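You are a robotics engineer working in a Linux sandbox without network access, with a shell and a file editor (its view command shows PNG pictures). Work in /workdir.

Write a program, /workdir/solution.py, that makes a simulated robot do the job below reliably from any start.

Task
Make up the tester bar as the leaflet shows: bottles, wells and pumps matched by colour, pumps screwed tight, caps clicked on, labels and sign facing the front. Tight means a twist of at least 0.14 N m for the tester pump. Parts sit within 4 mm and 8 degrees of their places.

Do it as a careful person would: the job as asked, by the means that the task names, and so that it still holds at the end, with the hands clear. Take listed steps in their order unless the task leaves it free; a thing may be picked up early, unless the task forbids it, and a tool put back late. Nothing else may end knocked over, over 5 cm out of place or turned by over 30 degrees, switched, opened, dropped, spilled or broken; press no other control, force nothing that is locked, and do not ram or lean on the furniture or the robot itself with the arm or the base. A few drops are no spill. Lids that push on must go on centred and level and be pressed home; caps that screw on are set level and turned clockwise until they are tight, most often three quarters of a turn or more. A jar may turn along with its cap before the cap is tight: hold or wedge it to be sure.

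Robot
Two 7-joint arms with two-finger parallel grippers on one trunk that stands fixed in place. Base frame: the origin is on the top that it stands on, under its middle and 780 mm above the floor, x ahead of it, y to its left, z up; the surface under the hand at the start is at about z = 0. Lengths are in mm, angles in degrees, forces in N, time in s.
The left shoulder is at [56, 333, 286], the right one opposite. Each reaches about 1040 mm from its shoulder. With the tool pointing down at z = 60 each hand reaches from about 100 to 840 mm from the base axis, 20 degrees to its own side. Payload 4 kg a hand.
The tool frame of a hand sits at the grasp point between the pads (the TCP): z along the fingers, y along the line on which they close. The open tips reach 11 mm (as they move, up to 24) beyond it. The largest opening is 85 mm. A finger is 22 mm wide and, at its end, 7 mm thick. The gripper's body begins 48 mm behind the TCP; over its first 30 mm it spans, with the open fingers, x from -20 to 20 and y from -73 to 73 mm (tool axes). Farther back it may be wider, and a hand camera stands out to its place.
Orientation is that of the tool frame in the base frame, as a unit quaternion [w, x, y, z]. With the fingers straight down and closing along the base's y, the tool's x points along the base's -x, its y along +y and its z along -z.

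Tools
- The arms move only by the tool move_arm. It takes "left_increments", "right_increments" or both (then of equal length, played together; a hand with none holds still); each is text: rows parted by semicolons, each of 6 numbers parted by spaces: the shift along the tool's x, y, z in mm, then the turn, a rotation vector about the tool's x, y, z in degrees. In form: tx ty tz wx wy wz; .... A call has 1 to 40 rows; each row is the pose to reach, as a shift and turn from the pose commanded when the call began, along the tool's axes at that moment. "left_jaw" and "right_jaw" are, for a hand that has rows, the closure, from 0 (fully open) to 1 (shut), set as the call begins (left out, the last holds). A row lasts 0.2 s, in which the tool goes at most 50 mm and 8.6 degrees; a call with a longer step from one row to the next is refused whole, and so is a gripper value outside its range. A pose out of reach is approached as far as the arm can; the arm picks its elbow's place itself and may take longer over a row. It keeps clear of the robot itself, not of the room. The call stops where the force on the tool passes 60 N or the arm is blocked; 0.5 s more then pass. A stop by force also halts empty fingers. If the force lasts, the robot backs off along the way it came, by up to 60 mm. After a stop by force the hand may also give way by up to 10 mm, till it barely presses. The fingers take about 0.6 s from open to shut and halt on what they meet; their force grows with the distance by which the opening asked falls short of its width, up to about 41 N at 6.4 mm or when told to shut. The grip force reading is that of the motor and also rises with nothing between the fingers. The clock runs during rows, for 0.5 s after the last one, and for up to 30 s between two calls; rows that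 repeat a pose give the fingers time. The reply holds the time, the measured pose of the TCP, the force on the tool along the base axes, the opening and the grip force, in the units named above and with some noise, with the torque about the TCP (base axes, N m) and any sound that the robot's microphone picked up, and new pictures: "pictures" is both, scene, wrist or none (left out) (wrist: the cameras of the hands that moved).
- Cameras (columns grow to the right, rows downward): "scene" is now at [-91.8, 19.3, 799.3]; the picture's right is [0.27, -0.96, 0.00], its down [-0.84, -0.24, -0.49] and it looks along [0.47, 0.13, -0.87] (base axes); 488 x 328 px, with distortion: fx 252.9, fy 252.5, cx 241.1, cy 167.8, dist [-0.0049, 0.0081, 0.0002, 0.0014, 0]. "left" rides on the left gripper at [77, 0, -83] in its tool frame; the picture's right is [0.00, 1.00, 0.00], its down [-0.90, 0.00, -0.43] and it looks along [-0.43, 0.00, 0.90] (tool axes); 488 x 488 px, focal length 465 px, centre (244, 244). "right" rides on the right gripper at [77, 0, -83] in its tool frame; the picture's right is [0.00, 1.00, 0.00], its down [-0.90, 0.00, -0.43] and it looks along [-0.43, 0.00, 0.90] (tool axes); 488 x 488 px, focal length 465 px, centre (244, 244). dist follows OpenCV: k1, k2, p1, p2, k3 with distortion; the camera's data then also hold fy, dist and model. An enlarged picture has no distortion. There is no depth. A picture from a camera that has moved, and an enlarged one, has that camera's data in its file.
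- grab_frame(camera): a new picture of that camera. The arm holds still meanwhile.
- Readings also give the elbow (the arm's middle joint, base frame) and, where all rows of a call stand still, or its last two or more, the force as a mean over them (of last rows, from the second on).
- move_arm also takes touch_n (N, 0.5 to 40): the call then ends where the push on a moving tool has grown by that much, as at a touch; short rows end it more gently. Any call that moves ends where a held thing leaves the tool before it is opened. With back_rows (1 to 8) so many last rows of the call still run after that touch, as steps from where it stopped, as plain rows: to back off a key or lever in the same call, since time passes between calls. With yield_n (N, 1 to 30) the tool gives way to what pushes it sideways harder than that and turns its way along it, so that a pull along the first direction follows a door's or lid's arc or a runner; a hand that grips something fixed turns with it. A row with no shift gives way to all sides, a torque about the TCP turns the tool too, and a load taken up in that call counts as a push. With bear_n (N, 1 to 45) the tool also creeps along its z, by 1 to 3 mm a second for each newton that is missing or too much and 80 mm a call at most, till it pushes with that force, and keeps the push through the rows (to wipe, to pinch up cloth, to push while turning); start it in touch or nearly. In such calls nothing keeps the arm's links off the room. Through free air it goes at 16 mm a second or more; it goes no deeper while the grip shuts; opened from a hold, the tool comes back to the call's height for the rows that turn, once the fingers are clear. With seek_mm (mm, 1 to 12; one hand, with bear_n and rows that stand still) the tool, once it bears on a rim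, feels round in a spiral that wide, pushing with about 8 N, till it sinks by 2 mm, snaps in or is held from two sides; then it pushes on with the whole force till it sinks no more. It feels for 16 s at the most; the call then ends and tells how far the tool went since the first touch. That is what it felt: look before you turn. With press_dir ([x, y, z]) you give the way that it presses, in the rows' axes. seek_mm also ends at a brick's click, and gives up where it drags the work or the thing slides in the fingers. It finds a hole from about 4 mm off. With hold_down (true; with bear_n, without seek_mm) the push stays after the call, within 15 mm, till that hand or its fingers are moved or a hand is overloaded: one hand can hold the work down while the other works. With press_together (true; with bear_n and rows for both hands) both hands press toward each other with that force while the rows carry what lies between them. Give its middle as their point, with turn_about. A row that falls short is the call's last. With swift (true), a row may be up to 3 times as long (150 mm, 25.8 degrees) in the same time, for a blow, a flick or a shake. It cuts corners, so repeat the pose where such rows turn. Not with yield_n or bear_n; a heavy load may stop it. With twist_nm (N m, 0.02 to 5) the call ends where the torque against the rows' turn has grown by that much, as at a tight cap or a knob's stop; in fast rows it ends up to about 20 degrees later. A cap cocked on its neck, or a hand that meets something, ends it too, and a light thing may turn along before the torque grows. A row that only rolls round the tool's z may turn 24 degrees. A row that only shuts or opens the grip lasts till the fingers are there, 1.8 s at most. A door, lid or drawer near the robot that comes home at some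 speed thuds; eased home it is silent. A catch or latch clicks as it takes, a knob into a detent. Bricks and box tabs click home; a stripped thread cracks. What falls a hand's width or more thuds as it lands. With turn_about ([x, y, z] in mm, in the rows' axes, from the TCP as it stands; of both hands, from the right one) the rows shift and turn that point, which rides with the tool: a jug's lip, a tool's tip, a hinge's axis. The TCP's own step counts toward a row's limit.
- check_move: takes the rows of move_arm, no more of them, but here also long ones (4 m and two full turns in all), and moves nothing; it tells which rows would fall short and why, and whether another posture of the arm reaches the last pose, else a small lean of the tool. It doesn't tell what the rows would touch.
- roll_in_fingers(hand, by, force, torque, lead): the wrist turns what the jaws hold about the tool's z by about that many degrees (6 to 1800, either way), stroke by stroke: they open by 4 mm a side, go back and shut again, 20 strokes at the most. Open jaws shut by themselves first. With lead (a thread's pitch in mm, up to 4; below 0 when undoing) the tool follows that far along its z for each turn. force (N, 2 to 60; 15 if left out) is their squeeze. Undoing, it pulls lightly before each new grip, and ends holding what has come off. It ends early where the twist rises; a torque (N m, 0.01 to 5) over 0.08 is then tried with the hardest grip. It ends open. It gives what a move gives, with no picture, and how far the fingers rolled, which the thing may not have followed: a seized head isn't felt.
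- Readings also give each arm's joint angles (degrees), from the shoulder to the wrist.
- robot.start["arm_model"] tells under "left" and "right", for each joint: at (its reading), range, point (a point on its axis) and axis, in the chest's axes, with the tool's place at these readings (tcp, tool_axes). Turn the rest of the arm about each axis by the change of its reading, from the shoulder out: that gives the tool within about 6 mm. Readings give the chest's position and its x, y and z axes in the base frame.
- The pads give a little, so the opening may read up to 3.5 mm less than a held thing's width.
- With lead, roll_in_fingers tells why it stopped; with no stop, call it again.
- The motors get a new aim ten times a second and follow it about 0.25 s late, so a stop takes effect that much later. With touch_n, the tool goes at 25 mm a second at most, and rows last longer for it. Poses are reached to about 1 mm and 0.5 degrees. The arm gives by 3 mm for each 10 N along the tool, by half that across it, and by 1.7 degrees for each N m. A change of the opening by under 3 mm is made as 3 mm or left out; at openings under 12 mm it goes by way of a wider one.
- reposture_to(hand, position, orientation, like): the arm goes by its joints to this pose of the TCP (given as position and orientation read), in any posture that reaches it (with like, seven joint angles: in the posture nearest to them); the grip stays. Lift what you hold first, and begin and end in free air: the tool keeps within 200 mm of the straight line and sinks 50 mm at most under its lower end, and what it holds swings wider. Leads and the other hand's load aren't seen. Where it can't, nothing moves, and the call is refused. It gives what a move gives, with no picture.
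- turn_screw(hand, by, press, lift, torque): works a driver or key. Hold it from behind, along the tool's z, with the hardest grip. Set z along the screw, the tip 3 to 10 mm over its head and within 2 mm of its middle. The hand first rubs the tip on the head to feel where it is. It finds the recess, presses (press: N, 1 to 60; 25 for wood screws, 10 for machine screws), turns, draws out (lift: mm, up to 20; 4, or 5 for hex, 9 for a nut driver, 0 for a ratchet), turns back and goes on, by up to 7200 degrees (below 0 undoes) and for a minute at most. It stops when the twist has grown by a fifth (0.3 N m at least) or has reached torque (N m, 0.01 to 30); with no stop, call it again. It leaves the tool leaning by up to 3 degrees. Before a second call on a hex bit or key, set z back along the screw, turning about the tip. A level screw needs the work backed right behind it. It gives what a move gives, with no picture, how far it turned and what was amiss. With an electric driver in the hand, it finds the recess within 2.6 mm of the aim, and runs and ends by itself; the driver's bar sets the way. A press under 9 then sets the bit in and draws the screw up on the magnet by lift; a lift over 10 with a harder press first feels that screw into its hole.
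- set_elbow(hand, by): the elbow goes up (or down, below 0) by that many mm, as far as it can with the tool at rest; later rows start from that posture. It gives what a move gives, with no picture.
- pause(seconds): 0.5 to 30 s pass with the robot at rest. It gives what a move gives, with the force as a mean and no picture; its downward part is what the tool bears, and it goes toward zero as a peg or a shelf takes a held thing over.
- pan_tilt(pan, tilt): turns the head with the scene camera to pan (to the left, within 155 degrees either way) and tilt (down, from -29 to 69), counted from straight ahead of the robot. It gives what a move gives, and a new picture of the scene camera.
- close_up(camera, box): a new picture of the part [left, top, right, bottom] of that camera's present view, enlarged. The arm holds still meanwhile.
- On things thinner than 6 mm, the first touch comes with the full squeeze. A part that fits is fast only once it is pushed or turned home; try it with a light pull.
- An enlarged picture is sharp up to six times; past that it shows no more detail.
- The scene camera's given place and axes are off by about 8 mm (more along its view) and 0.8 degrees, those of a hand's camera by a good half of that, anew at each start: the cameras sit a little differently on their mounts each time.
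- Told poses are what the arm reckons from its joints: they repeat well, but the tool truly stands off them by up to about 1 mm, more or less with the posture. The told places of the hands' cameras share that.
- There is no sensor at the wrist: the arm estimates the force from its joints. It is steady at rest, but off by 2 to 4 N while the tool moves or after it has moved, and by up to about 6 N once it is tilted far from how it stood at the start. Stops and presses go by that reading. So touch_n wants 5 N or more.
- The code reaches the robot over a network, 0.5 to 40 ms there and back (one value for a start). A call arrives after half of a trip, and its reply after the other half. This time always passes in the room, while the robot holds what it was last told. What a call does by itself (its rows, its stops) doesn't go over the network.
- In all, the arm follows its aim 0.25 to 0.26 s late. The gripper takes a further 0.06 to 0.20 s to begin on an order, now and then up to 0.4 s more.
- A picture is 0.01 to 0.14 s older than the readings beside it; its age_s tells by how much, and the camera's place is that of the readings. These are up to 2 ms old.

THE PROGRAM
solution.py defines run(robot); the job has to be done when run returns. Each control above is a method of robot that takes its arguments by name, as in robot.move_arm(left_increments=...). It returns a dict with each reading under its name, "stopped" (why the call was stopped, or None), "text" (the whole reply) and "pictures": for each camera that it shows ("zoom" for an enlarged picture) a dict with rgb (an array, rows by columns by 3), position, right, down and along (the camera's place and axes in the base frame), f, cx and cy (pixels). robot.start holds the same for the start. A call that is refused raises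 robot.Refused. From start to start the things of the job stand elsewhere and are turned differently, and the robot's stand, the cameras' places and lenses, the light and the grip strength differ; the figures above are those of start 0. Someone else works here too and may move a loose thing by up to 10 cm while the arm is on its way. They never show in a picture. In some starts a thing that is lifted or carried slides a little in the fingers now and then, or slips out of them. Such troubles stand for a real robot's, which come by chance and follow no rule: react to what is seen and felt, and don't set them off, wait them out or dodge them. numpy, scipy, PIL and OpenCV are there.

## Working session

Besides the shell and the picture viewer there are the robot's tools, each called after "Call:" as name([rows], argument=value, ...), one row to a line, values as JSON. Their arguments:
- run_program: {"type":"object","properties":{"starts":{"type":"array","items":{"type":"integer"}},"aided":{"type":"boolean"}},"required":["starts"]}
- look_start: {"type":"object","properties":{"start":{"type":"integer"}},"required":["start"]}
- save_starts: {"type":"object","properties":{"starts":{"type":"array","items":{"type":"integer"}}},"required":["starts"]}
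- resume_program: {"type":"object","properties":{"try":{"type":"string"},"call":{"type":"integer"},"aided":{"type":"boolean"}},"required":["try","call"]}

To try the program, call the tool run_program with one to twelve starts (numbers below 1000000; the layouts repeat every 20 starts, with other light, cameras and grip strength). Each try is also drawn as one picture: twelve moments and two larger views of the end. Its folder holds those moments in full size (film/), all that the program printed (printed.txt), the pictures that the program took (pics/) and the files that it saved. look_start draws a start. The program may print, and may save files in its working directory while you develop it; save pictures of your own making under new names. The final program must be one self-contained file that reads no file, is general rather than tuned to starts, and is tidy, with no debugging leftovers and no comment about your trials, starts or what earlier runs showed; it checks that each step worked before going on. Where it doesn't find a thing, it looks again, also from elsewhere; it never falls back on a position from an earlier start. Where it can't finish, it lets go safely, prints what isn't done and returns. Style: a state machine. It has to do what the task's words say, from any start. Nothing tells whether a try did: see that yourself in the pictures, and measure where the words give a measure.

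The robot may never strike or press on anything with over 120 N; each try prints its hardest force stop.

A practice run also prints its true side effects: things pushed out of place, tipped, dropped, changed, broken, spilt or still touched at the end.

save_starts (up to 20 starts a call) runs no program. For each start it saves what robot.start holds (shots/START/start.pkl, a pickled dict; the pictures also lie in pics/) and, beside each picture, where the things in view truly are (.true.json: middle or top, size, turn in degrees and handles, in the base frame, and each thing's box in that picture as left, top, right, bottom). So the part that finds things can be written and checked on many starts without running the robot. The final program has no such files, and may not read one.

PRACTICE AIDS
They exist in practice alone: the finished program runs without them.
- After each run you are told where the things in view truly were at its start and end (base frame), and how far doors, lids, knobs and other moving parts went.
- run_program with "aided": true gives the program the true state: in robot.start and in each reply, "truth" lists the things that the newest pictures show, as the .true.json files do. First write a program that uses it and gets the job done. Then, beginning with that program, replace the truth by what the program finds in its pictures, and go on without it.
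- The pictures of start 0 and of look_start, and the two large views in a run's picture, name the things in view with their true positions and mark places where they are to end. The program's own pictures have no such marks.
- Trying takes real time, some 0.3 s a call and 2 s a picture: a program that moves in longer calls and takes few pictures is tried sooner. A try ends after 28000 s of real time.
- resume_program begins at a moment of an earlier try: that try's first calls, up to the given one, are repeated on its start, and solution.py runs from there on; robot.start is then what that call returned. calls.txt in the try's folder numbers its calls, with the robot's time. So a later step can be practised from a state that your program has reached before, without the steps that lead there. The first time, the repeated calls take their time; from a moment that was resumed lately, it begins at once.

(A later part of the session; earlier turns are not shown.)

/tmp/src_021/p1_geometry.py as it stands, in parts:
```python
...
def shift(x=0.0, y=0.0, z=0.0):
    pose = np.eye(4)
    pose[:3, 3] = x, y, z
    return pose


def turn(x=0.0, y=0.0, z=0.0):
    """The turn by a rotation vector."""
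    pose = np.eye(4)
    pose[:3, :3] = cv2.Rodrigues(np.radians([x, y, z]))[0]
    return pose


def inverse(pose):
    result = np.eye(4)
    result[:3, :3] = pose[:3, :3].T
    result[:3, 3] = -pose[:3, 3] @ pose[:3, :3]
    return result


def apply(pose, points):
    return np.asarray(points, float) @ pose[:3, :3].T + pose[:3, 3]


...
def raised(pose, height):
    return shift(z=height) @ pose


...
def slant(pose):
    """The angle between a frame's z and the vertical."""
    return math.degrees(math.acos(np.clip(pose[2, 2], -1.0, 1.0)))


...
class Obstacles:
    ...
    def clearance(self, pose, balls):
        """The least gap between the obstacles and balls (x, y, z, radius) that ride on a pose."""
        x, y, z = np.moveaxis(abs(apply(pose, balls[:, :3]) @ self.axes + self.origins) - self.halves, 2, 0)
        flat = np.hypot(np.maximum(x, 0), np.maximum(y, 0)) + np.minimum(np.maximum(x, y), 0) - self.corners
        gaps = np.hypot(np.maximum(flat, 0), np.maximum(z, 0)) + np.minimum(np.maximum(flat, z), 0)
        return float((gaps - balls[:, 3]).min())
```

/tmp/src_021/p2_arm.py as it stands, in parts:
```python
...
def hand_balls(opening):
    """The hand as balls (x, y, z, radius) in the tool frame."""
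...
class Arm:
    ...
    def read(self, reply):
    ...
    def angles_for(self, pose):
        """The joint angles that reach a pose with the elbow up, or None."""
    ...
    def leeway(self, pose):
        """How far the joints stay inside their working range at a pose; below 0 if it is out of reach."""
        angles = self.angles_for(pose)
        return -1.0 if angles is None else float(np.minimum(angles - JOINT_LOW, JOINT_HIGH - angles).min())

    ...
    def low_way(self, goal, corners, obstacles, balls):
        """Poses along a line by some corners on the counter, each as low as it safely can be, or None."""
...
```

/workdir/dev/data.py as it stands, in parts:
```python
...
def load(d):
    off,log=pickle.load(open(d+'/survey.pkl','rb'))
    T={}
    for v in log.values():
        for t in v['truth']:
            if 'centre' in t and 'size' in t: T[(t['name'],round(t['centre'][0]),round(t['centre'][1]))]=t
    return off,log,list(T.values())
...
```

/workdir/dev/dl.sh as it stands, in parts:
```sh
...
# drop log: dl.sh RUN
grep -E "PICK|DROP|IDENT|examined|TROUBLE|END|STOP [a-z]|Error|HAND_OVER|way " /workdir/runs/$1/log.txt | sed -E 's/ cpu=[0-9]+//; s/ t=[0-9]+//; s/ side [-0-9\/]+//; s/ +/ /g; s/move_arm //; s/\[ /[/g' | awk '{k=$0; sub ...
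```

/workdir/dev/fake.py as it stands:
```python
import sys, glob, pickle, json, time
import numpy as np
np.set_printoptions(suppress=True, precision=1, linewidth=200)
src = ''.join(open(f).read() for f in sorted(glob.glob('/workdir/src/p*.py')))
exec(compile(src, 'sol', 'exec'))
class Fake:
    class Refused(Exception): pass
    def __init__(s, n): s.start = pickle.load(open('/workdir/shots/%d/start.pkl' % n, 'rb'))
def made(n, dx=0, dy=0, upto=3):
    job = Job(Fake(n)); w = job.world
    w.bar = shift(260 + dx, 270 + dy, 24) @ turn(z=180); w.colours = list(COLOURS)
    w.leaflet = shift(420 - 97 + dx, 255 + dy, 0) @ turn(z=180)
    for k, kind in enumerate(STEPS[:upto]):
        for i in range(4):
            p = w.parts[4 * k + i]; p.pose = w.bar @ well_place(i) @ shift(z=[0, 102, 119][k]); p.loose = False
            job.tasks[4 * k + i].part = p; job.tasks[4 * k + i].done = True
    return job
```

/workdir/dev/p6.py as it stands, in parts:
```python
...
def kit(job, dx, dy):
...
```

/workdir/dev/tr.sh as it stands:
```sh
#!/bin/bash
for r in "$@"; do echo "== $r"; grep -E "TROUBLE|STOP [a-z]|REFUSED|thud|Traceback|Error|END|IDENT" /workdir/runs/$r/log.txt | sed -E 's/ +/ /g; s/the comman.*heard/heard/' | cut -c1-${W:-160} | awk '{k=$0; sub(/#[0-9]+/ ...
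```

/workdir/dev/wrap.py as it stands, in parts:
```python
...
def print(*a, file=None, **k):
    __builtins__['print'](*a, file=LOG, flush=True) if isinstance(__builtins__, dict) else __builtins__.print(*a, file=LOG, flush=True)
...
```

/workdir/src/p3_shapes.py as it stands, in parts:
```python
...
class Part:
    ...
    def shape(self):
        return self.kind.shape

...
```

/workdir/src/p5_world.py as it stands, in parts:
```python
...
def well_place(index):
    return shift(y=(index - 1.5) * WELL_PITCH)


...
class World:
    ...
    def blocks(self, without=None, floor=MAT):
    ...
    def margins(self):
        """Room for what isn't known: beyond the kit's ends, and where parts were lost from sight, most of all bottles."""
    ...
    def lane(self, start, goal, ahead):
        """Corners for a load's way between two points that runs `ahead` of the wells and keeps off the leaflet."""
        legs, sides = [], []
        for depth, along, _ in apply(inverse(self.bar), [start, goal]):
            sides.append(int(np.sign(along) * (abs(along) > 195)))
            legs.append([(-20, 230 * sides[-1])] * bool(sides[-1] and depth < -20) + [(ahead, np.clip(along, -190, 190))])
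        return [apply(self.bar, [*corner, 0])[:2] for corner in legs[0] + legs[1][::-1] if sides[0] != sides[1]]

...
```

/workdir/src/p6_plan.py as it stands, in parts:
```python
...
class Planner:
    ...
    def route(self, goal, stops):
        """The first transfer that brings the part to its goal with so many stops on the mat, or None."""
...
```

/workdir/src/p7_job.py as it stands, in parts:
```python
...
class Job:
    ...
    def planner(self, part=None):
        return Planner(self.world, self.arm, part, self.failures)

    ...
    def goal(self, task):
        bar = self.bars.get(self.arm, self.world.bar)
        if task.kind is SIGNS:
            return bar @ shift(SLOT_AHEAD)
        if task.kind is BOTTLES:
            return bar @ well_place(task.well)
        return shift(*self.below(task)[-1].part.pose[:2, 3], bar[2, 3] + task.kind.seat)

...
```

Call:
run_program(starts=[28,54,21,27,29,30], aided=true)

```text
start 28: the program ran to its end; ended at 1755 s after 1068 calls; force stops 0; side effects: none; picture: runs/023_start28/film.png
truly, at the start (base frame, mm): tester bottle middle [272.0, 605.0, 66.0], turned -171.0 degrees; tester bottle middle [381.0, 607.0, 66.0], turned 21.0 degrees; tester bottle middle [290.0, 525.0, 66.0], turned -70.0 degrees; tester bottle middle [365.0, 522.0, 66.0], turned -96.0 degrees; tester sign middle [195.0, 575.0, 29.0], turned -90.0 degrees; tester pump middle [390.0, -171.0, 79.0], turned -90.0 degrees; dust cap middle [167.0, -168.0, 25.0], turned 180.0 degrees; tester pump middle [320.0, -171.0, 79.0], turned -90.0 degrees; dust cap middle [167.0, -240.0, 25.0], turned 180.0 degrees; tester pump middle [390.0, -241.0, 79.0], turned -90.0 degrees; dust cap middle [231.0, -168.0, 25.0],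 turned 180.0 degrees; tester pump middle [320.0, -241.0, 79.0], turned -90.0 degrees; dust cap middle [246.0, -247.0, 21.0], turned -148.0 degrees; flip lid middle [605.0, -9.0, 265.0], turned to -0.0 degrees (shut 0.0, open 165.0); conditioner bottle middle [530.0, 142.0, 161.0], turned -90.0 degrees; flip lid middle [605.0, -107.0, 270.0], turned to -0.0 degrees (shut 0.0, open 165.0)
truly, at the end (base frame, mm): tester bottle middle [210.0, 387.0, 82.0], turned -93.0 degrees; tester bottle middle [210.0, 309.0, 82.0], turned -92.0 degrees; tester bottle middle [210.0, 231.0, 82.0], turned -93.0 degrees; tester bottle middle [210.0, 152.0, 82.0], turned -92.0 degrees; tester sign middle [155.0, 269.0, 45.0], turned -90.0 degrees; tester pump middle [210.0, 387.0, 107.0], turned -132.0 degrees; dust cap middle [210.0, 387.0, 160.0], turned 62.0 degrees; tester pump middle [210.0, 309.0, 107.0], turned 28.0 degrees; dust cap middle [210.0, 231.0, 160.0], turned 20.0 degrees; tester pump middle [210.0, 231.0, 107.0], turned -75.0 degrees; dust cap middle [210.0, 309.0, 160.0], turned 21.0 degrees; tester pump middle [210.0, 152.0, 107.0], turned -74.0 degrees; dust cap middle [210.0, 152.0, 160.0], turned -129.0 degrees; lab beaker middle [345.0, 725.0, 48.0], turned 180.0 degrees; hair towel middle [22.0, 878.0, 29.0], its own corners [[121.0, 935.0, 3.0], [1.0, 852.0, 5.0], [-83.0, 941.0, 3.0], [144.0, 868.0, 9.0]], 19% lying open; print key middle [475.0, -598.0, 101.0], slid to -0.0 (shut 0.0, open 4.0)
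truly, parts that move: flip lid turns from 0 (shut) to 165 (open) degrees: -0 at the start, -0 to -0 on the way, -0 at the end; flip lid turns from 0 (shut) to 165 (open) degrees: -0 at the start, -0 to -0 on the way, -0 at the end; flip lid turns from 0 (shut) to 165 (open) degrees: -0 at the start, -0 to -0 on the way, -0 at the end; roll cover turns from 0 (shut) to 110 (open) degrees: -0 at the start, -0 to -0 on the way, -0 at the end; flip lid turns from 0 (shut) to 165 (open) degrees: 0 at the start, 0 to 0 on the way, -0 at the end; kitchen scale tare button slides from 0 (shut) to 2 (open) mm: -0 at the start, -0 to -0 on the way, -0 at the end; print key slides from 0 (shut) to 4 (open) mm: -0 at the start, -0 to -0 on the way, -0 at the end

start 54: the program ran to its end; ended at 1670 s after 1014 calls; force stops 0; side effects: none; picture: runs/023_start54/film.png
truly, at the start (base frame, mm): tester bottle middle [273.0, 574.0, 66.0], turned -61.0 degrees; tester bottle middle [363.0, 560.0, 66.0], turned -104.0 degrees; tester bottle middle [290.0, 475.0, 66.0], turned -70.0 degrees; tester bottle middle [365.0, 472.0, 66.0], turned -96.0 degrees; tester sign middle [195.0, 525.0, 29.0], turned -90.0 degrees; tester pump middle [390.0, -221.0, 79.0], turned -90.0 degrees; dust cap middle [167.0, -218.0, 25.0], turned 180.0 degrees; tester pump middle [320.0, -221.0, 79.0], turned -90.0 degrees; dust cap middle [167.0, -290.0, 25.0], turned 180.0 degrees; tester pump middle [390.0, -291.0, 79.0], turned -90.0 degrees; dust cap middle [231.0, -218.0, 25.0], turned 180.0 degrees; tester pump middle [320.0, -291.0, 79.0], turned -90.0 degrees; dust cap middle [221.0, -278.0, 21.0], turned -89.0 degrees; flip lid middle [605.0, 15.0, 265.0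], turned to -0.0 degrees (shut 0.0, open 165.0); flip lid middle [605.0, -157.0, 270.0], turned to -0.0 degrees (shut 0.0, open 165.0); conditioner bottle middle [535.0, 94.0, 161.0], turned -95.0 degrees
truly, at the end (base frame, mm): tester bottle middle [210.0, 337.0, 82.0], turned -92.0 degrees; tester bottle middle [210.0, 259.0, 82.0], turned -91.0 degrees; tester bottle middle [210.0, 180.0, 82.0], turned -92.0 degrees; tester bottle middle [209.0, 103.0, 82.0], turned -91.0 degrees; tester sign middle [155.0, 221.0, 45.0], turned -90.0 degrees; tester pump middle [210.0, 337.0, 107.0], turned -53.0 degrees; dust cap middle [210.0, 337.0, 160.0], turned 40.0 degrees; tester pump middle [210.0, 259.0, 107.0], turned -133.0 degrees; dust cap middle [210.0, 180.0, 160.0], turned 60.0 degrees; tester pump middle [210.0, 180.0, 107.0], turned -99.0 degrees; dust cap middle [210.0, 259.0, 160.0], turned 5.0 degrees; tester pump middle [209.0, 103.0, 107.0], turned 149.0 degrees; dust cap middle [209.0, 103.0, 160.0], turned -128.0 degrees; lab beaker middle [345.0, 675.0, 48.0], turned 180.0 degrees; hair towel middle [22.0, 828.0, 29.0], its own corners [[121.0, 885.0, 3.0], [1.0, 802.0, 5.0], [-83.0, 891.0, 3.0], [144.0, 818.0, 9.0]], 19% lying open; print key middle [475.0, -648.0, 101.0], slid to -0.0 (shut 0.0, open 4.0)
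truly, parts that move: flip lid turns from 0 (shut) to 165 (open) degrees: -0 at the start, -0 to -0 on the way, -0 at the end; flip lid turns from 0 (shut) to 165 (open) degrees: -0 at the start, -0 to -0 on the way, -0 at the end; flip lid turns from 0 (shut) to 165 (open) degrees: -0 at the start, -0 to -0 on the way, -0 at the end; price checker switch slides from 0 (shut) to 14 (open) mm: 0 at the start, 0 to 0 on the way, 0 at the end; print key slides from 0 (shut) to 4 (open) mm: -0 at the start, -0 to -0 on the way, -0 at the end; flip lid turns from 0 (shut) to 165 (open) degrees: 0 at the start, 0 to 0 on the way, -0 at the end; kitchen scale tare button slides from 0 (shut) to 2 (open) mm: -0 at the start, -0 to -0 on the way, -0 at the end

start 21: the program ran to its end; ended at 1620 s after 995 calls; force stops 0; side effects: none; picture: runs/023_start21/film.png
truly, at the start (base frame, mm): tester bottle middle [335.0, 615.0, 66.0], turned -82.0 degrees; tester bottle middle [429.0, 618.0, 66.0], turned 64.0 degrees; tester bottle middle [340.0, 525.0, 66.0], turned -70.0 degrees; tester bottle middle [415.0, 522.0, 66.0], turned -96.0 degrees; tester sign middle [245.0, 575.0, 29.0], turned -90.0 degrees; tester pump middle [440.0, -171.0, 79.0], turned -90.0 degrees; dust cap middle [217.0, -168.0, 25.0], turned 180.0 degrees; tester pump middle [370.0, -171.0, 79.0], turned -90.0 degrees; dust cap middle [221.0, -249.0, 21.0], turned 97.0 degrees; tester pump middle [440.0, -241.0, 79.0], turned -90.0 degrees; dust cap middle [281.0, -168.0, 25.0], turned 180.0 degrees; tester pump middle [370.0, -241.0, 79.0], turned -90.0 degrees; dust cap middle [281.0, -240.0, 25.0], turned 180.0 degrees; lab beaker middle [395.0, 725.0, 48.0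], turned 180.0 degrees; flip lid middle [655.0, 65.0, 265.0], turned to -0.0 degrees (shut 0.0, open 165.0); flip lid middle [655.0, -107.0, 270.0], turned to -0.0 degrees (shut 0.0, open 165.0)
truly, at the end (base frame, mm): tester bottle middle [260.0, 387.0, 82.0], turned -93.0 degrees; tester bottle middle [261.0, 309.0, 82.0], turned -89.0 degrees; tester bottle middle [260.0, 230.0, 82.0], turned -93.0 degrees; tester bottle middle [260.0, 152.0, 82.0], turned -91.0 degrees; tester sign middle [205.0, 271.0, 45.0], turned -90.0 degrees; tester pump middle [260.0, 387.0, 107.0], turned 86.0 degrees; dust cap middle [260.0, 387.0, 160.0], turned -160.0 degrees; tester pump middle [261.0, 309.0, 107.0], turned 32.0 degrees; dust cap middle [260.0, 152.0, 160.0], turned -101.0 degrees; tester pump middle [260.0, 230.0, 107.0], turned -144.0 degrees; dust cap middle [261.0, 309.0, 160.0], turned 25.0 degrees; tester pump middle [260.0, 152.0, 107.0], turned -131.0 degrees; dust cap middle [260.0, 230.0, 160.0], turned 135.0 degrees; hair towel middle [72.0, 878.0, 29.0], its own corners [[171.0, 935.0, 3.0], [51.0, 852.0, 5.0], [-33.0, 941.0, 3.0], [194.0, 868.0, 9.0]], 19% lying open; lab beaker middle [395.0, 725.0, 48.0], turned 180.0 degrees
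truly, parts that move: flip lid turns from 0 (shut) to 165 (open) degrees: -0 at the start, -0 to -0 on the way, -0 at the end; flip lid turns from 0 (shut) to 165 (open) degrees: -0 at the start, -0 to -0 on the way, -0 at the end; flip lid turns from 0 (shut) to 165 (open) degrees: -0 at the start, -0 to -0 on the way, -0 at the end; flip lid turns from 0 (shut) to 165 (open) degrees: -0 at the start, -0 to -0 on the way, -0 at the end; print key slides from 0 (shut) to 4 (open) mm: -0 at the start, -0 to -0 on the way, -0 at the end; price checker switch slides from 0 (shut) to 14 (open) mm: 0 at the start, 0 to 0 on the way, 0 at the end; kitchen scale tare button slides from 0 (shut) to 2 (open) mm: -0 at the start, -0 to -0 on the way, -0 at the end; roll cover turns from 0 (shut) to 110 (open) degrees: -0 at the start, -0 to -0 on the way, -0 at the end

start 27: the program ran to its end; ended at 1615 s after 993 calls; force stops 0; side effects: none; picture: runs/023_start27/film.png
truly, at the start (base frame, mm): tester bottle middle [347.0, 596.0, 66.0], turned 29.0 degrees; tester bottle middle [413.0, 610.0, 66.0], turned -104.0 degrees; tester bottle middle [340.0, 525.0, 66.0], turned -70.0 degrees; tester bottle middle [415.0, 522.0, 66.0], turned -96.0 degrees; tester sign middle [245.0, 575.0, 29.0], turned -90.0 degrees; tester pump middle [440.0, -171.0, 79.0], turned -90.0 degrees; dust cap middle [233.0, -161.0, 21.0], turned 178.0 degrees; tester pump middle [370.0, -171.0, 79.0], turned -90.0 degrees; dust cap middle [225.0, -230.0, 21.0], turned -99.0 degrees; tester pump middle [440.0, -241.0, 79.0], turned -90.0 degrees; dust cap middle [281.0, -168.0, 25.0], turned 180.0 degrees; tester pump middle [370.0, -241.0, 79.0], turned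 -90.0 degrees; dust cap middle [281.0, -240.0, 25.0], turned 180.0 degrees; flip lid middle [655.0, -9.0, 265.0], turned to -0.0 degrees (shut 0.0, open 165.0); flip lid middle [655.0, 65.0, 265.0], turned to -0.0 degrees (shut 0.0, open 165.0); shampoo bottle middle [655.0, -9.0, 158.0], turned -88.0 degrees
truly, at the end (base frame, mm): tester bottle middle [260.0, 386.0, 82.0], turned -92.0 degrees; tester bottle middle [261.0, 309.0, 82.0], turned -92.0 degrees; tester bottle middle [260.0, 230.0, 82.0], turned -93.0 degrees; tester bottle middle [260.0, 152.0, 82.0], turned -93.0 degrees; tester sign middle [205.0, 271.0, 45.0], turned -90.0 degrees; tester pump middle [260.0, 386.0, 107.0], turned 159.0 degrees; dust cap middle [260.0, 152.0, 160.0], turned -127.0 degrees; tester pump middle [261.0, 309.0, 107.0], turned 8.0 degrees; dust cap middle [260.0, 230.0, 160.0], turned -113.0 degrees; tester pump middle [260.0, 230.0, 107.0], turned -129.0 degrees; dust cap middle [260.0, 386.0, 160.0], turned -148.0 degrees; tester pump middle [260.0, 152.0, 107.0], turned -135.0 degrees; dust cap middle [261.0, 309.0, 160.0], turned 156.0 degrees; hair towel middle [72.0, 878.0, 29.0], its own corners [[171.0, 935.0, 3.0], [51.0, 852.0, 5.0], [-33.0, 941.0, 3.0], [194.0, 868.0, 9.0]], 19% lying open; lab beaker middle [395.0, 725.0, 48.0], turned 180.0 degrees
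truly, parts that move: flip lid turns from 0 (shut) to 165 (open) degrees: -0 at the start, -0 to -0 on the way, -0 at the end; flip lid turns from 0 (shut) to 165 (open) degrees: -0 at the start, -0 to -0 on the way, -0 at the end; flip lid turns from 0 (shut) to 165 (open) degrees: -0 at the start, -0 to -0 on the way, -0 at the end; flip lid turns from 0 (shut) to 165 (open) degrees: -0 at the start, -0 to -0 on the way, -0 at the end; print key slides from 0 (shut) to 4 (open) mm: -0 at the start, -0 to -0 on the way, -0 at the end; kitchen scale tare button slides from 0 (shut) to 2 (open) mm: -0 at the start, -0 to -0 on the way, -0 at the end; price checker switch slides from 0 (shut) to 14 (open) mm: 0 at the start, 0 to 0 on the way, 0 at the end; roll cover turns from 0 (shut) to 110 (open) degrees: -0 at the start, -0 to -0 on the way, -0 at the end

start 29: the program ran to its end; ended at 1484 s after 923 calls; force stops 0; side effects: none; picture: runs/023_start29/film.png
truly, at the start (base frame, mm): tester bottle middle [323.0, 547.0, 66.0], turned -23.0 degrees; tester bottle middle [413.0, 560.0, 66.0], turned -104.0 degrees; tester bottle middle [340.0, 475.0, 66.0], turned -70.0 degrees; tester bottle middle [415.0, 472.0, 66.0], turned -96.0 degrees; tester sign middle [245.0, 525.0, 29.0], turned -90.0 degrees; tester pump middle [440.0, -221.0, 79.0], turned -90.0 degrees; dust cap middle [217.0, -218.0, 25.0], turned 180.0 degrees; tester pump middle [370.0, -221.0, 79.0], turned -90.0 degrees; dust cap middle [217.0, -290.0, 25.0], turned 180.0 degrees; tester pump middle [440.0, -291.0, 79.0], turned -90.0 degrees; dust cap middle [281.0, -218.0, 25.0], turned 180.0 degrees; tester pump middle [370.0, -291.0, 79.0], turned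 -90.0 degrees; dust cap middle [281.0, -290.0, 25.0], turned 180.0 degrees; flip lid middle [655.0, -59.0, 265.0], turned to -0.0 degrees (shut 0.0, open 165.0); flip lid middle [655.0, 15.0, 265.0], turned to -0.0 degrees (shut 0.0, open 165.0); leaflet middle [426.0, 210.0, 133.0], turned -94.0 degrees
truly, at the end (base frame, mm): tester bottle middle [260.0, 338.0, 82.0], turned -93.0 degrees; tester bottle middle [260.0, 259.0, 82.0], turned -90.0 degrees; tester bottle middle [260.0, 181.0, 82.0], turned -93.0 degrees; tester bottle middle [260.0, 102.0, 82.0], turned -93.0 degrees; tester sign middle [205.0, 220.0, 45.0], turned -90.0 degrees; tester pump middle [260.0, 338.0, 107.0], turned 107.0 degrees; dust cap middle [260.0, 338.0, 160.0], turned -120.0 degrees; tester pump middle [260.0, 259.0, 107.0], turned 128.0 degrees; dust cap middle [260.0, 259.0, 160.0], turned -40.0 degrees; tester pump middle [260.0, 181.0, 107.0], turned -153.0 degrees; dust cap middle [260.0, 181.0, 160.0], turned 21.0 degrees; tester pump middle [260.0, 102.0, 107.0], turned -112.0 degrees; dust cap middle [260.0, 102.0, 160.0], turned 115.0 degrees; hair towel middle [72.0, 828.0, 29.0], its own corners [[171.0, 885.0, 3.0], [51.0, 802.0, 5.0], [-33.0, 891.0, 3.0], [194.0, 818.0, 9.0]], 19% lying open; lab beaker middle [395.0, 675.0, 48.0], turned 180.0 degrees; block of goods-in forms middle [265.0, -510.0, 5.0], turned -90.0 degrees
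truly, parts that move: flip lid turns from 0 (shut) to 165 (open) degrees: -0 at the start, -0 to -0 on the way, -0 at the end; flip lid turns from 0 (shut) to 165 (open) degrees: -0 at the start, -0 to -0 on the way, -0 at the end; flip lid turns from 0 (shut) to 165 (open) degrees: -0 at the start, -0 to -0 on the way, -0 at the end; print key slides from 0 (shut) to 4 (open) mm: -0 at the start, -0 to -0 on the way, -0 at the end; kitchen scale tare button slides from 0 (shut) to 2 (open) mm: -0 at the start, -0 to -0 on the way, -0 at the end; price checker switch slides from 0 (shut) to 14 (open) mm: 0 at the start, 0 to 0 on the way, 0 at the end; roll cover turns from 0 (shut) to 110 (open) degrees: -0 at the start, -0 to -0 on the way, -0 at the end

start 30: the program ran to its end; ended at 1941 s after 1190 calls; force stops 0; side effects: none; picture: runs/023_start30/film.png
truly, at the start (base frame, mm): tester bottle middle [341.0, 596.0, 66.0], turned -115.0 degrees; tester bottle middle [413.0, 610.0, 66.0], turned -104.0 degrees; tester bottle middle [340.0, 525.0, 66.0], turned -70.0 degrees; tester bottle middle [415.0, 522.0, 66.0], turned -96.0 degrees; tester sign middle [245.0, 575.0, 29.0], turned -90.0 degrees; tester pump middle [440.0, -171.0, 79.0], turned -90.0 degrees; dust cap middle [199.0, -174.0, 21.0], turned -150.0 degrees; tester pump middle [370.0, -171.0, 79.0], turned -90.0 degrees; dust cap middle [214.0, -223.0, 21.0], turned -6.0 degrees; tester pump middle [440.0, -241.0, 79.0], turned -90.0 degrees; dust cap middle [281.0, -168.0, 25.0], turned 180.0 degrees; tester pump middle [370.0, -241.0, 79.0], turned -90.0 degrees; dust cap middle [281.0, -240.0, 25.0], turned 180.0 degrees; conditioner bottle middle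 [577.0, 409.0, 161.0], turned -90.0 degrees; conditioner bottle middle [578.0, 494.0, 161.0], turned -96.0 degrees; conditioner bottle middle [590.0, 333.0, 161.0], turned -91.0 degrees
truly, at the end (base frame, mm): tester bottle middle [260.0, 392.0, 82.0], turned -91.0 degrees; tester bottle middle [263.0, 314.0, 82.0], turned -92.0 degrees; tester bottle middle [265.0, 236.0, 82.0], turned -91.0 degrees; tester bottle middle [267.0, 158.0, 82.0], turned -91.0 degrees; tester sign middle [209.0, 274.0, 45.0], turned -88.0 degrees; tester pump middle [260.0, 392.0, 107.0], turned -133.0 degrees; dust cap middle [265.0, 236.0, 160.0], turned -93.0 degrees; tester pump middle [263.0, 314.0, 107.0], turned 10.0 degrees; dust cap middle [267.0, 158.0, 160.0], turned -106.0 degrees; tester pump middle [265.0, 236.0, 107.0], turned -116.0 degrees; dust cap middle [260.0, 392.0, 160.0], turned 101.0 degrees; tester pump middle [267.0, 158.0, 107.0], turned -78.0 degrees; dust cap middle [263.0, 314.0, 160.0], turned 155.0 degrees; hair towel middle [72.0, 878.0, 29.0], its own corners [[171.0, 935.0, 3.0], [51.0, 852.0, 5.0], [-33.0, 941.0, 3.0], [194.0, 868.0, 9.0]], 19% lying open; lab beaker middle [395.0, 725.0, 48.0], turned 180.0 degrees
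truly, parts that move: flip lid turns from 0 (shut) to 165 (open) degrees: -0 at the start, -0 to -0 on the way, -0 at the end; flip lid turns from 0 (shut) to 165 (open) degrees: -0 at the start, -0 to -0 on the way, -0 at the end; flip lid turns from 0 (shut) to 165 (open) degrees: -0 at the start, -0 to -0 on the way, -0 at the end; price checker switch slides from 0 (shut) to 14 (open) mm: 0 at the start, 0 to 0 on the way, 0 at the end; flip lid turns from 0 (shut) to 165 (open) degrees: -0 at the start, -0 to -0 on the way, -0 at the end; ticket printer switch slides from 0 (shut) to 14 (open) mm: 0 at the start, 0 to 0 on the way, 0 at the end; print key slides from 0 (shut) to 4 (open) mm: -0 at the start, -0 to -0 on the way, -0 at the end; kitchen scale tare button slides from 0 (shut) to 2 (open) mm: -0 at the start, -0 to -0 on the way, -0 at the end
```

```bash
cd /workdir && dev/tr.sh 023_start28 023_start54 023_start21 023_start27 023_start29 023_start30
```

```text
== 023_start28
 #736 IDENT blue cap [ 167.9 -168.1 25. ] slant 0 m 0.90 TRUE [([167.0, -168.0, 25.0], 0)]
END calls 1068 pics 110 t=1756 []
== 023_start54
 #888 IDENT red sign [194.9 522.9 29. ] slant 0 m 0.76 TRUE [([195.0, 525.0, 29.0], 0)]
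END calls 1014 pics 113 t=1670 []
== 023_start21
END calls 995 pics 106 t=1620 []
== 023_start27
 #667 move_arm STOP stopped in row 7 (left hand): the held thing left the tool; the comman L [279.7, -67.2, 70.3] R [170.2, -709.2, 380.1]
TROUBLE #667 carry the left arm fell short of its aim (stopped in row 7 (left hand): the held thing left the tool; the commanded pose is now the measured one)
 #691 IDENT blue cap [ 281.5 -118.8 25. ] slant 0 m 0.84 TRUE [([280.0, -120.0, 25.0], 0)]
END calls 993 pics 116 t=1615 []
== 023_start29
END calls 923 pics 97 t=1484 []
== 023_start30
 #112 move_arm STOP stopped in row 5 (left hand): the held thing left the tool; heard: thud L [415.0, 522.0, 219.7] R [170.5, -709.1, 379.9]
TROUBLE #112 carry the left arm fell short of its aim (stopped in row 5 (left hand): the held thing left the tool; the commanded pose is now the measured one)
 #136 IDENT green bottle [414.6 521.5 66. ] slant 0 m 0.62 TRUE [([415.0, 521.0, 66.0], 0)]
TROUBLE #272 carry the left arm fell short of its aim (out of reach)
TROUBLE #274 recover the left arm fell short of its aim (out of reach)
 #299 IDENT orange bottle [241.8 -4.8 34.2] slant 90 m 0.80 TRUE [([241.0, -6.0, 32.0], 90)]
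 #299 IDENT blue cap [ 280.4 -167.5 25. ] slant 0 m 0.81 TRUE [([281.0, -168.0, 25.0], 0), ([281.0, -240.0, 25.0], 0)]
 #299 IDENT blue cap [ 196.9 -170.6 21.2] slant 90 m 0.70 TRUE [([197.0, -172.0, 21.0], 89), ([281.0, -240.0, 25.0], 0)]
 #299 IDENT blue cap [ 213.8 -220.2 21.2] slant 90 m 0.67 TRUE [([214.0, -221.0, 21.0], 90), ([281.0, -240.0, 25.0], 0)]
 #426 IDENT brown pump [ 441.3 -170.8 75.9] slant 1 m 0.69 TRUE [([440.0, -171.0, 79.0], 0)]
 #426 IDENT orange pump [ 370.5 -170.4 76. ] slant 0 m 0.70 TRUE [([370.0, -171.0, 79.0], 0)]
 #426 IDENT yellow pump [ 440.7 -240.7 75.9] slant 1 m 0.73 TRUE [([440.0, -241.0, 79.0], 0)]
 #426 IDENT green pump [ 370.8 -240.8 75.9] slant 1 m 0.69 TRUE [([370.0, -241.0, 79.0], 0)]
 #426 IDENT blue cap [ 281.9 -239.3 25. ] slant 0 m 0.63 TRUE [([281.0, -240.0, 25.0], 0)]
```

```bash
cd /workdir && sed -E 's/ cpu=[0-9]+//; s/ +/ /g' runs/023_start30/log.txt | grep -vE "stroke|print_ev|hollow" | cut -c1-190 | sed -n 1,75p
```

```text
#4 t=5 SURVEY 
 right mount [-0.7 -1. -6.2 -0.5 0.2 0.4] bar [260.4 270.4 22.9] -180.0
 left mount [-1.7 -4.9 6.5 -0.2 -0.3 0.2] bar [259.9 270. 24. ] 179.9
 ['brown', 'orange', 'yellow', 'green'] leaflet [424.9 230.4 -0. ] clutter [([353.0, -143.0], [18.0, 13.0]), ([256.0, -312.0], [30.0, 17.0]), ([356.0, -268.0], [13.0, 17.0]), ([419.0, -205.0
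 brown bottle [341.1 595.8 66. ] | orange bottle [413.1 609.9 66. ] | yellow bottle [339.8 524.8 66. ] | green bottle [415. 521.6 66. ] | brown pump [ 440.8 -170. 117.9] | orange pump [ 370.
#101 t=181 PICK left green bottle at [414.9 521.7 66. ] slant 0 w32.65 cost 11 lean 0/0 side 86/90 final well 3
 #110 closed open 31.2 F [ 1. -1.3 0.9] [ 0. 0.2 0.2 0.1 0.2 -0.2]
 #111 way 0 230
 #112 move_arm STOP stopped in row 5 (left hand): the held thing left the tool; the comman heard: thud L [415.0, 522.0, 219.7] R [170.5, -709.1, 379.9]
TROUBLE #112 carry the left arm fell short of its aim (stopped in row 5 (left hand): the held thing left the tool; the commanded pose is now the measured one)
carry: the left arm fell short of its aim (stopped in row 5 (left hand): the held thing left the tool; the commanded pose is now the measured one)
#112 t=200 RECOVER 
 #122 bar 0.75 0.76 0.5 0.04
 #136 IDENT green bottle [414.6 521.5 66. ] slant 0 m 0.62 TRUE [([415.0, 521.0, 66.0], 0)]
 #146 examined green bottle [414.7 521.1 66. ] slant 0 m [0.59, 0.58, 0.64, 0.73] TRUE [ 0.3 -0.1 0. ] tilt 0
#151 t=266 PICK left green bottle at [414.5 520.8 66. ] slant 0 w32.81 cost 20 lean 8/8 side -100/-90 final well 3
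 #165 closed open 31.2 F [0.1 0. 1.4] [-0.2 -0.5 0.1 0.1 -0. 0.1]
 #166 way 0 250
 #171 grip [ 0. 0. -0. -0. -0. -0.] m 0.64>0.46 open 30.8 TRUE [0.2 0.3 0.2] tilt 0
 #171 target [-0.2 0.1] m 0.88
 #177 poke [0. 0.] gap 0.2 lat [ 0.2 -0.5] F [-0.3 -1.6 1.1] touch
 #182 check green bottle m 0.78 d 0.8 a 0.2
bottle of the green well: done
#189 t=330 PICK left yellow bottle at [339.9 525.3 66. ] slant 0 w32.65 cost 5 lean 8/8 side 111/90 final well 2
 #201 closed open 30.8 F [1.3 0.6 1.7] [ 0.9 -0.9 -0.2 -0. 0.3 -0. ]
 #202 way 0 160
 #207 grip [-0. -0. 0. 0. -0. 0.] m 0.51>0.47 open 30.8 TRUE [-0.2 -0.2 0.3] tilt 1
 #207 target [-0.1 0.1] m 0.94
 #214 poke [0. 0.] gap 0.4 lat [-0.3 -0.4] F [-0.6 0.3 3.3] touch
 #219 check yellow bottle m 0.75 d 0.6 a 3.9
bottle of the yellow well: done
#226 t=384 PICK left brown bottle at [340.9 596.3 66. ] slant 0 w32.65 cost 16 lean 8/8 side 65/90 final well 0
 #238 closed open 31.2 F [ 0.1 -1.2 -0.6] [ 0.1 0.8 -1.1 -0.1 -0.1 -0.2]
 #239 way 0 160
 #244 grip [ 0. 0. -0. -0. 0. -0.] m 0.37>0.35 open 30.8 TRUE [-0.2 0.1 -0.3] tilt 0
 #244 target [-0.2 -0. ] m 0.82
 #245 poke [0. 0.] gap -0.1 lat [0.5 0.1] F [-0.9 -1.3 0.4] touch
 #250 check brown bottle m 0.68 d 0.4 a 1.0
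bottle of the brown well: done
#256 t=427 PICK left orange bottle at [412.9 610. 66. ] slant 0 w32.65 cost 15 lean 22/22 side 73/90 final well 1
 #268 closed open 30.8 F [ 0.2 -1.5 1.5] [-0. 0.1 0.4 -0.1 0.1 0.2]
 #269 way 0 250
TROUBLE #272 carry the left arm fell short of its aim (out of reach)
carry: the left arm fell short of its aim (out of reach)
#272 t=452 RECOVER 
 #273 way 0 250
TROUBLE #274 recover the left arm fell short of its aim (out of reach)
recover: the left arm fell short of its aim (out of reach)
#274 t=455 RECOVER 
 #275 way 0 250
 #290 bar 0.34 0.75 6.3 1.81
 #299 IDENT orange bottle [241.8 -4.8 34.2] slant 90 m 0.80 TRUE [([241.0, -6.0, 32.0], 90)]
 #299 IDENT blue cap [ 280.4 -167.5 25. ] slant 0 m 0.81 TRUE [([281.0, -168.0, 25.0], 0), ([281.0, -240.0, 25.0], 0)]
 #299 IDENT blue cap [ 196.9 -170.6 21.2] slant 90 m 0.70 TRUE [([197.0, -172.0, 21.0], 89), ([281.0, -240.0, 25.0], 0)]
 #299 IDENT blue cap [ 213.8 -220.2 21.2] slant 90 m 0.67 TRUE [([214.0, -221.0, 21.0], 90), ([281.0, -240.0, 25.0], 0)]
 #308 examined orange bottle [241.3 -4.5 32.3] slant 90 m [0.73, 0.8, 0.6, 0.53] TRUE [-0.3 -1.5 -0.3] tilt 90
 #316 examined blue cap [ 280.5 -167.6 25. ] slant 0 m [0.82, 0.79, 0.76, 0.92] TRUE [ 0.5 -0.4 0. ] tilt 0
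 #326 examined blue cap [ 196.8 -171. 21.2] slant 90 m [0.71, 0.59, 0.67, 0.88] TRUE [ 0.2 -1. -0.2] tilt 89
 #340 examined blue cap [ 213.7 -220.3 21.2] slant 90 m [0.82, 0.52, 0.78, 0.92] TRUE [ 0.3 -0.7 -0.2] tilt 90
#345 t=576 PICK left orange bottle at [240.4 -5.1 32.3] slant 90 w32.65 cost 47 lean 38/53 side -85/92 STAGE well 1
 #357 closed open 30.8 F [0.2 0.1 0.6] [-0.6 -0.2 -0.3 -0.2 -0. -0.1]
 #358 way 0 110
 #363 grip [ 0. 0. -0. 0. -0. -0.] m 0.69>0.37 open 30.8 TRUE [-0.1 -0.2 0.9] tilt 0
 #366 poke [0. 0.] gap 1.3 lat [0.9 0.3] F [ 0.7 -0.5 2. ] touch
#375 t=622 PICK right orange bottle at [237.1 -5.4 66. ] slant 0 w32.65 cost 8 lean 0/0 side -87/92 final well 1
 #395 closed open 31.2 F [0.8 1. 0.3] [ 0.4 -0.1 -0.9 -0.5 -0.3 -0. ]
 #396 way 0 250
 #401 grip [ 0. 0. 0. -0. -0. -0.] m 0.48>0.45 open 31.2 TRUE [-0.7 -0.7 0.4] tilt 0
 #401 target [ 0.2 -0.3] m 0.88
 #405 poke [0. 0.] gap 1.9 lat [0.4 0.1] F [-1.8 0. 1.1] touch
 #410 check orange bottle m 0.77 d 0.6 a 1.0
bottle of the orange well: done
 #426 IDENT brown pump [ 441.3 -170.8 75.9] slant 1 m 0.69 TRUE [([440.0, -171.0, 79.0], 0)]
 #426 IDENT orange pump [ 370.5 -170.4 76. ] slant 0 m 0.70 TRUE [([370.0, -171.0, 79.0], 0)]
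 #426 IDENT yellow pump [ 440.7 -240.7 75.9] slant 1 m 0.73 TRUE [([440.0, -241.0, 79.0], 0)]
```

```bash
cd /workdir && sed -n '269,277p' runs/023_start30/calls.txt | cut -c1-260; ls runs/023_start30/film | head -20; cat > /tmp/t7.py <<'EOF'
exec(open('/workdir/dev/p6.py').read().split("if __name__")[0])
job=made(0,0,0,0); kit(job,0,0); w=job.world; w.leaflet=shift(424.9-97,230.4,0)@turn(z=180)
for i in (0,2,3): w.parts[i].pose=w.bar@well_place(i); w.parts[i].loose=False
p=w.parts[1]; job.arm=job.arms[1]
plan=job.planner(p).route(job.goal(job.tasks[1]),0); arm=plan.arm
arm.pose=raised(p.pose@plan.hold,20); goal=raised(plan.target@plan.hold,54)
ob=Obstacles(w.blocks(p)+w.margins()); load=p.shape.balls
balls=np.vstack([hand_balls(32),np.c_[apply(inverse(plan.hold),load[:,:3]),load[:,3]+3]])
way=arm.low_way(goal,w.lane(arm.pose[:3,3],goal[:3,3],0),ob,balls)
print(plan.cost,180-slant(goal))
for q in way+[goal]: print(q[:3,3],arm.angles_for(q),'%.1f %.1f'%(arm.leeway(q),ob.clearance(q,balls)))
EOF
python3 /tmp/t7.py
```

```text
269 443.8 s move_arm
270 444.6 s move_arm
271 450.2 s move_arm
272 451.9 s move_arm
273 453.2 s move_arm
274 454.7 s move_arm
275 456.0 s move_arm
276 456.8 s move_arm
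277 461.6 s move_arm
00_0s.png
01_51s.png
02_101s.png
03_186s.png
04_304s.png
05_468s.png
06_651s.png
07_851s.png
08_1047s.png
09_1290s.png
10_1602s.png
11_1941s.png
14.37894716949788 21.99999999999997
[411.7 604.9 110. ] [ 26.7  27.    0.  120.   43.5  24.4 -88. ] 12.4 19.0
[396.5 592.8 120. ] [ 26.2  24.1   0.  122.5  41.9  25.  -87.7] 13.0 28.9
[381.3 580.7 120. ] [ 25.6  22.4   0.  125.5  43.1  24.4 -90.6] 12.4 28.9
[366.1 568.6 120. ] [ 24.9  20.8   0.  128.4  44.4  23.8 -93.5] 11.8 28.8
[350.9 556.5 120. ] [ 24.2  19.2   0.  131.3  45.6  23.3 -96.5] 11.3 28.7
[335.7 544.4 120. ] [ 23.2  17.6   0.  134.2  46.9  23.  -99.7] 8.8 28.7
[320.5 532.2 120. ] [  22.1   16.     0.   136.9   48.1   22.8 -103. ] 6.1 28.6
[305.3 520.1 150. ] [ 20.8   9.1   0.  136.9  37.7  28.6 -93.5] 6.1 48.7
[290.1 508.  150. ] [ 19.3   7.1   0.  139.5  38.   28.9 -96.1] 3.5 36.6
[277.1 494.1 160. ] [ 16.8   3.5   0.  140.6  35.1  32.  -96. ] 2.4 36.2
[268.4 476.7 230. ] [ 12.5  -7.9   0.  133.1  24.3  50.3 -86.4] 9.9 57.8
[260.  459.3 250. ] [  7.7 -11.3   0.  131.3  23.   57.1 -89.1] 11.7 52.7
[260.  439.8 250. ] [  1.6 -11.3   0.  131.3  23.   59.4 -95.6] 11.7 39.4
[260.  420.4 250. ] [  -4.4  -10.9    0.   131.1   22.8   61.7 -101.9] 11.9 30.1
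[260. 401. 250.] [ -10.4  -10.2    0.   130.7   22.4   63.8 -108. ] 12.3 27.1
[260.  381.5 250. ] [ -16.1   -9.2    0.   130.    21.9   65.7 -113.9] 13.0 26.7
[260.  362.1 250. ] [ -21.5   -7.9    0.   129.2   21.2   67.4 -119.4] 13.8 26.8
[260.  342.6 250. ] [ -26.5   -6.4    0.   128.1   20.4   68.9 -124.5] 14.9 31.2
[260.  323.2 250. ] [ -31.1   -4.6    0.   126.8   19.6   70.3 -129.2] 16.2 41.3
[260.  303.8 240. ] [ -35.4   -1.7    0.   126.5   19.    69.4 -134.4] 16.5 48.9
[260.  303.8 156. ] [ -35.4    9.1    0.   136.2   23.4   50.3 -142.9] 6.8 23.0
```

```bash
cd /workdir && cp solution.py /tmp/dev_023.py && cat > solution.py <<'EOF'
def run(robot):
    s = robot.start
    print({k: s[k] for k in s if k.startswith('left_')}, s.get('stopped'), s['text'][:700])
    robot.grab_frame(camera='left'); robot.grab_frame(camera='scene')
EOF
```

```text
(no output)
```

Call:
resume_program(try="023_start30", call=272)

```text
start 30: the program ran to its end; ended at 452 s after 2 calls; force stops 0; side effects: tester orange is still touched; picture: runs/024_start30/film.png
truly, at the start (base frame, mm): tester bottle middle [341.0, 596.0, 66.0], turned -115.0 degrees; tester bottle middle [413.0, 610.0, 66.0], turned -104.0 degrees; tester bottle middle [340.0, 525.0, 66.0], turned -70.0 degrees; tester bottle middle [415.0, 522.0, 66.0], turned -96.0 degrees; tester sign middle [245.0, 575.0, 29.0], turned -90.0 degrees; tester pump middle [440.0, -171.0, 79.0], turned -90.0 degrees; dust cap middle [199.0, -174.0, 21.0], turned -150.0 degrees; tester pump middle [370.0, -171.0, 79.0], turned -90.0 degrees; dust cap middle [214.0, -223.0, 21.0], turned -6.0 degrees; tester pump middle [440.0, -241.0, 79.0], turned -90.0 degrees; dust cap middle [281.0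, -168.0, 25.0], turned 180.0 degrees; tester pump middle [370.0, -241.0, 79.0], turned -90.0 degrees; dust cap middle [281.0, -240.0, 25.0], turned 180.0 degrees; conditioner bottle middle [577.0, 409.0, 161.0], turned -90.0 degrees; conditioner bottle middle [578.0, 494.0, 161.0], turned -96.0 degrees; conditioner bottle middle [590.0, 333.0, 161.0], turned -91.0 degrees
truly, at the end (base frame, mm): tester bottle middle [260.0, 399.0, 85.0], turned -89.0 degrees; tester bottle middle [266.0, 324.0, 129.0], turned -86.0 degrees; tester bottle middle [265.0, 234.0, 82.0], turned -86.0 degrees; tester bottle middle [267.0, 156.0, 82.0], turned -89.0 degrees; tester sign middle [245.0, 575.0, 29.0], turned -90.0 degrees; tester pump middle [440.0, -171.0, 79.0], turned -90.0 degrees; dust cap middle [197.0, -172.0, 21.0], turned 124.0 degrees; tester pump middle [370.0, -171.0, 79.0], turned -90.0 degrees; dust cap middle [214.0, -221.0, 21.0], turned 83.0 degrees; tester pump middle [440.0, -241.0, 79.0], turned -90.0 degrees; dust cap middle [281.0, -168.0, 25.0], turned 180.0 degrees; tester pump middle [370.0, -241.0, 79.0], turned -90.0 degrees; dust cap middle [281.0, -240.0, 25.0], turned 180.0 degrees; tester bar middle [247.0, 273.0, 29.0], turned -88.0 degrees; leaflet middle [425.0, 231.0, 133.0], turned -86.0 degrees; kit board middle [345.0, 200.0, 49.0], turned -90.0 degrees
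truly, parts that move: flip lid turns from 0 (shut) to 165 (open) degrees: -0 at the start, -0 to -0 on the way, -0 at the end; flip lid turns from 0 (shut) to 165 (open) degrees: -0 at the start, -0 to -0 on the way, -0 at the end; flip lid turns from 0 (shut) to 165 (open) degrees: -0 at the start, -0 to -0 on the way, -0 at the end; price checker switch slides from 0 (shut) to 14 (open) mm: 0 at the start, 0 to 0 on the way, 0 at the end; flip lid turns from 0 (shut) to 165 (open) degrees: -0 at the start, -0 to -0 on the way, 0 at the end; ticket printer switch slides from 0 (shut) to 14 (open) mm: 0 at the start, 0 to 0 on the way, 0 at the end; print key slides from 0 (shut) to 4 (open) mm: -0 at the start, -0 to -0 on the way, -0 at the end; flip lid turns from 0 (shut) to 165 (open) degrees: 0 at the start, 0 to 0 on the way, 0 at the end
{'left_position': [265.1, 293.3, 158.4], 'left_orientation': [-0.121, 0.698, 0.693, 0.133], 'left_contact_force': [0.2, -20.4, 7.8], 'left_wrist_torque': [-0.57, -0.25, -0.04], 'left_opening': 30.8, 'left_grip_force': 29.1, 'left_joint angles': [17.0, 9.6, -21.2, 134.9, 26.1, 51.7, -147.2], 'left_elbow': [127.1, 315.9, 701.0]} None clock: 451.9
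left_position: [265.1, 293.3, 158.4]
left_orientation: [-0.121, 0.698, 0.693, 0.133]
left_contact_force: [0.2, -20.4, 7.8]
left_wrist_torque: [-0.57, -0.25, -0.04]
left_opening: 30.8
left_grip_force: 29.1
left_joint angles: [17.0, 9.6, -21.2, 134.9, 26.1, 51.7, -147.2]
left_elbow: [127.1, 315.9, 701.0]
right_position: [170.8, -709.4, 379.7]
right_orientation: [0.0, 0.939, -0.343, -0.001]
right_contact_force: [2.6, -0.7, 0.1]
right_wrist_torque: [0.13, 0.35, -0.1]
right_opening: 85.0
right_grip_force: 0.0
right_joint angles: [-71.2, 11.0, 3.4, 80.7, -0.6, 88.4, 34.5]
right_elbow: [81.0, -408.1, 699.1]
left joints allow a turn about the tool's z of: [360.0, -30.0]
chest position:
```

```bash
cd /workdir && ls runs/024_start30/pics | tail -4; python3 -c "
import cv2,glob,numpy as np
f=sorted(glob.glob('runs/024_start30/pics/*.png'))[-2:]
im=[cv2.imread(x) for x in f]; im=[cv2.resize(i,None,fx=488/i.shape[0],fy=488/i.shape[0]) for i in im]
cv2.imwrite('/tmp/m.jpg',np.hstack(im))"
```

```text
313_left.json
313_left.png
314_scene.json
314_scene.png
```

View /tmp/m.jpg

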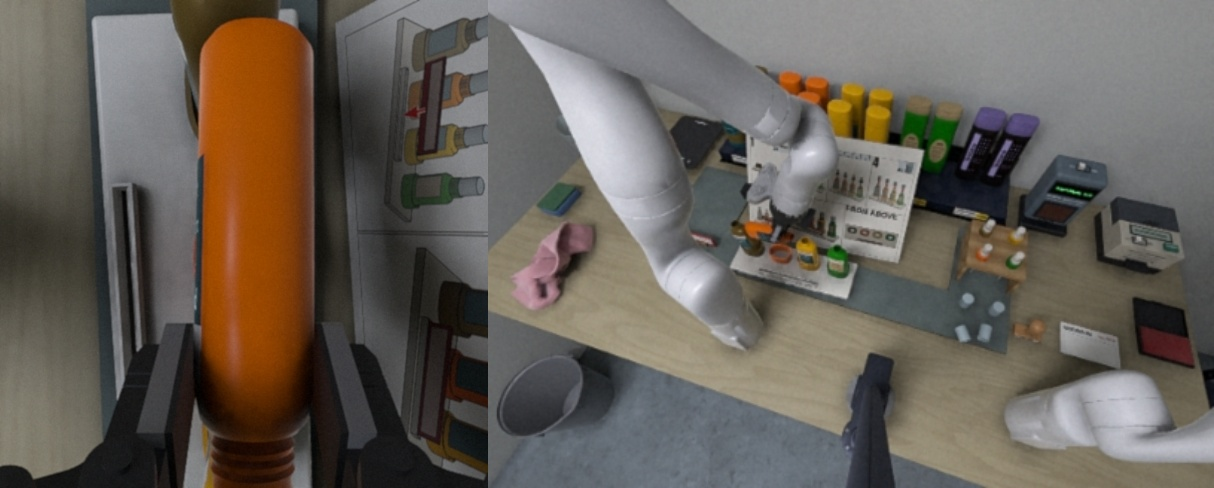

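```bash
cd /workdir && cat > solution.py <<'EOF'
def run(robot):
    s = robot.start
    print({k: s[k] for k in ('left_position', 'left_contact_force', 'left_wrist_torque', 'left_opening')})
    r = robot.grab_frame(camera='left')
    print([(t['centre'], t['tilt']) for t in r['truth'] if t['name'] == 'tester bottle'])
EOF
```

```text
(no output)
```

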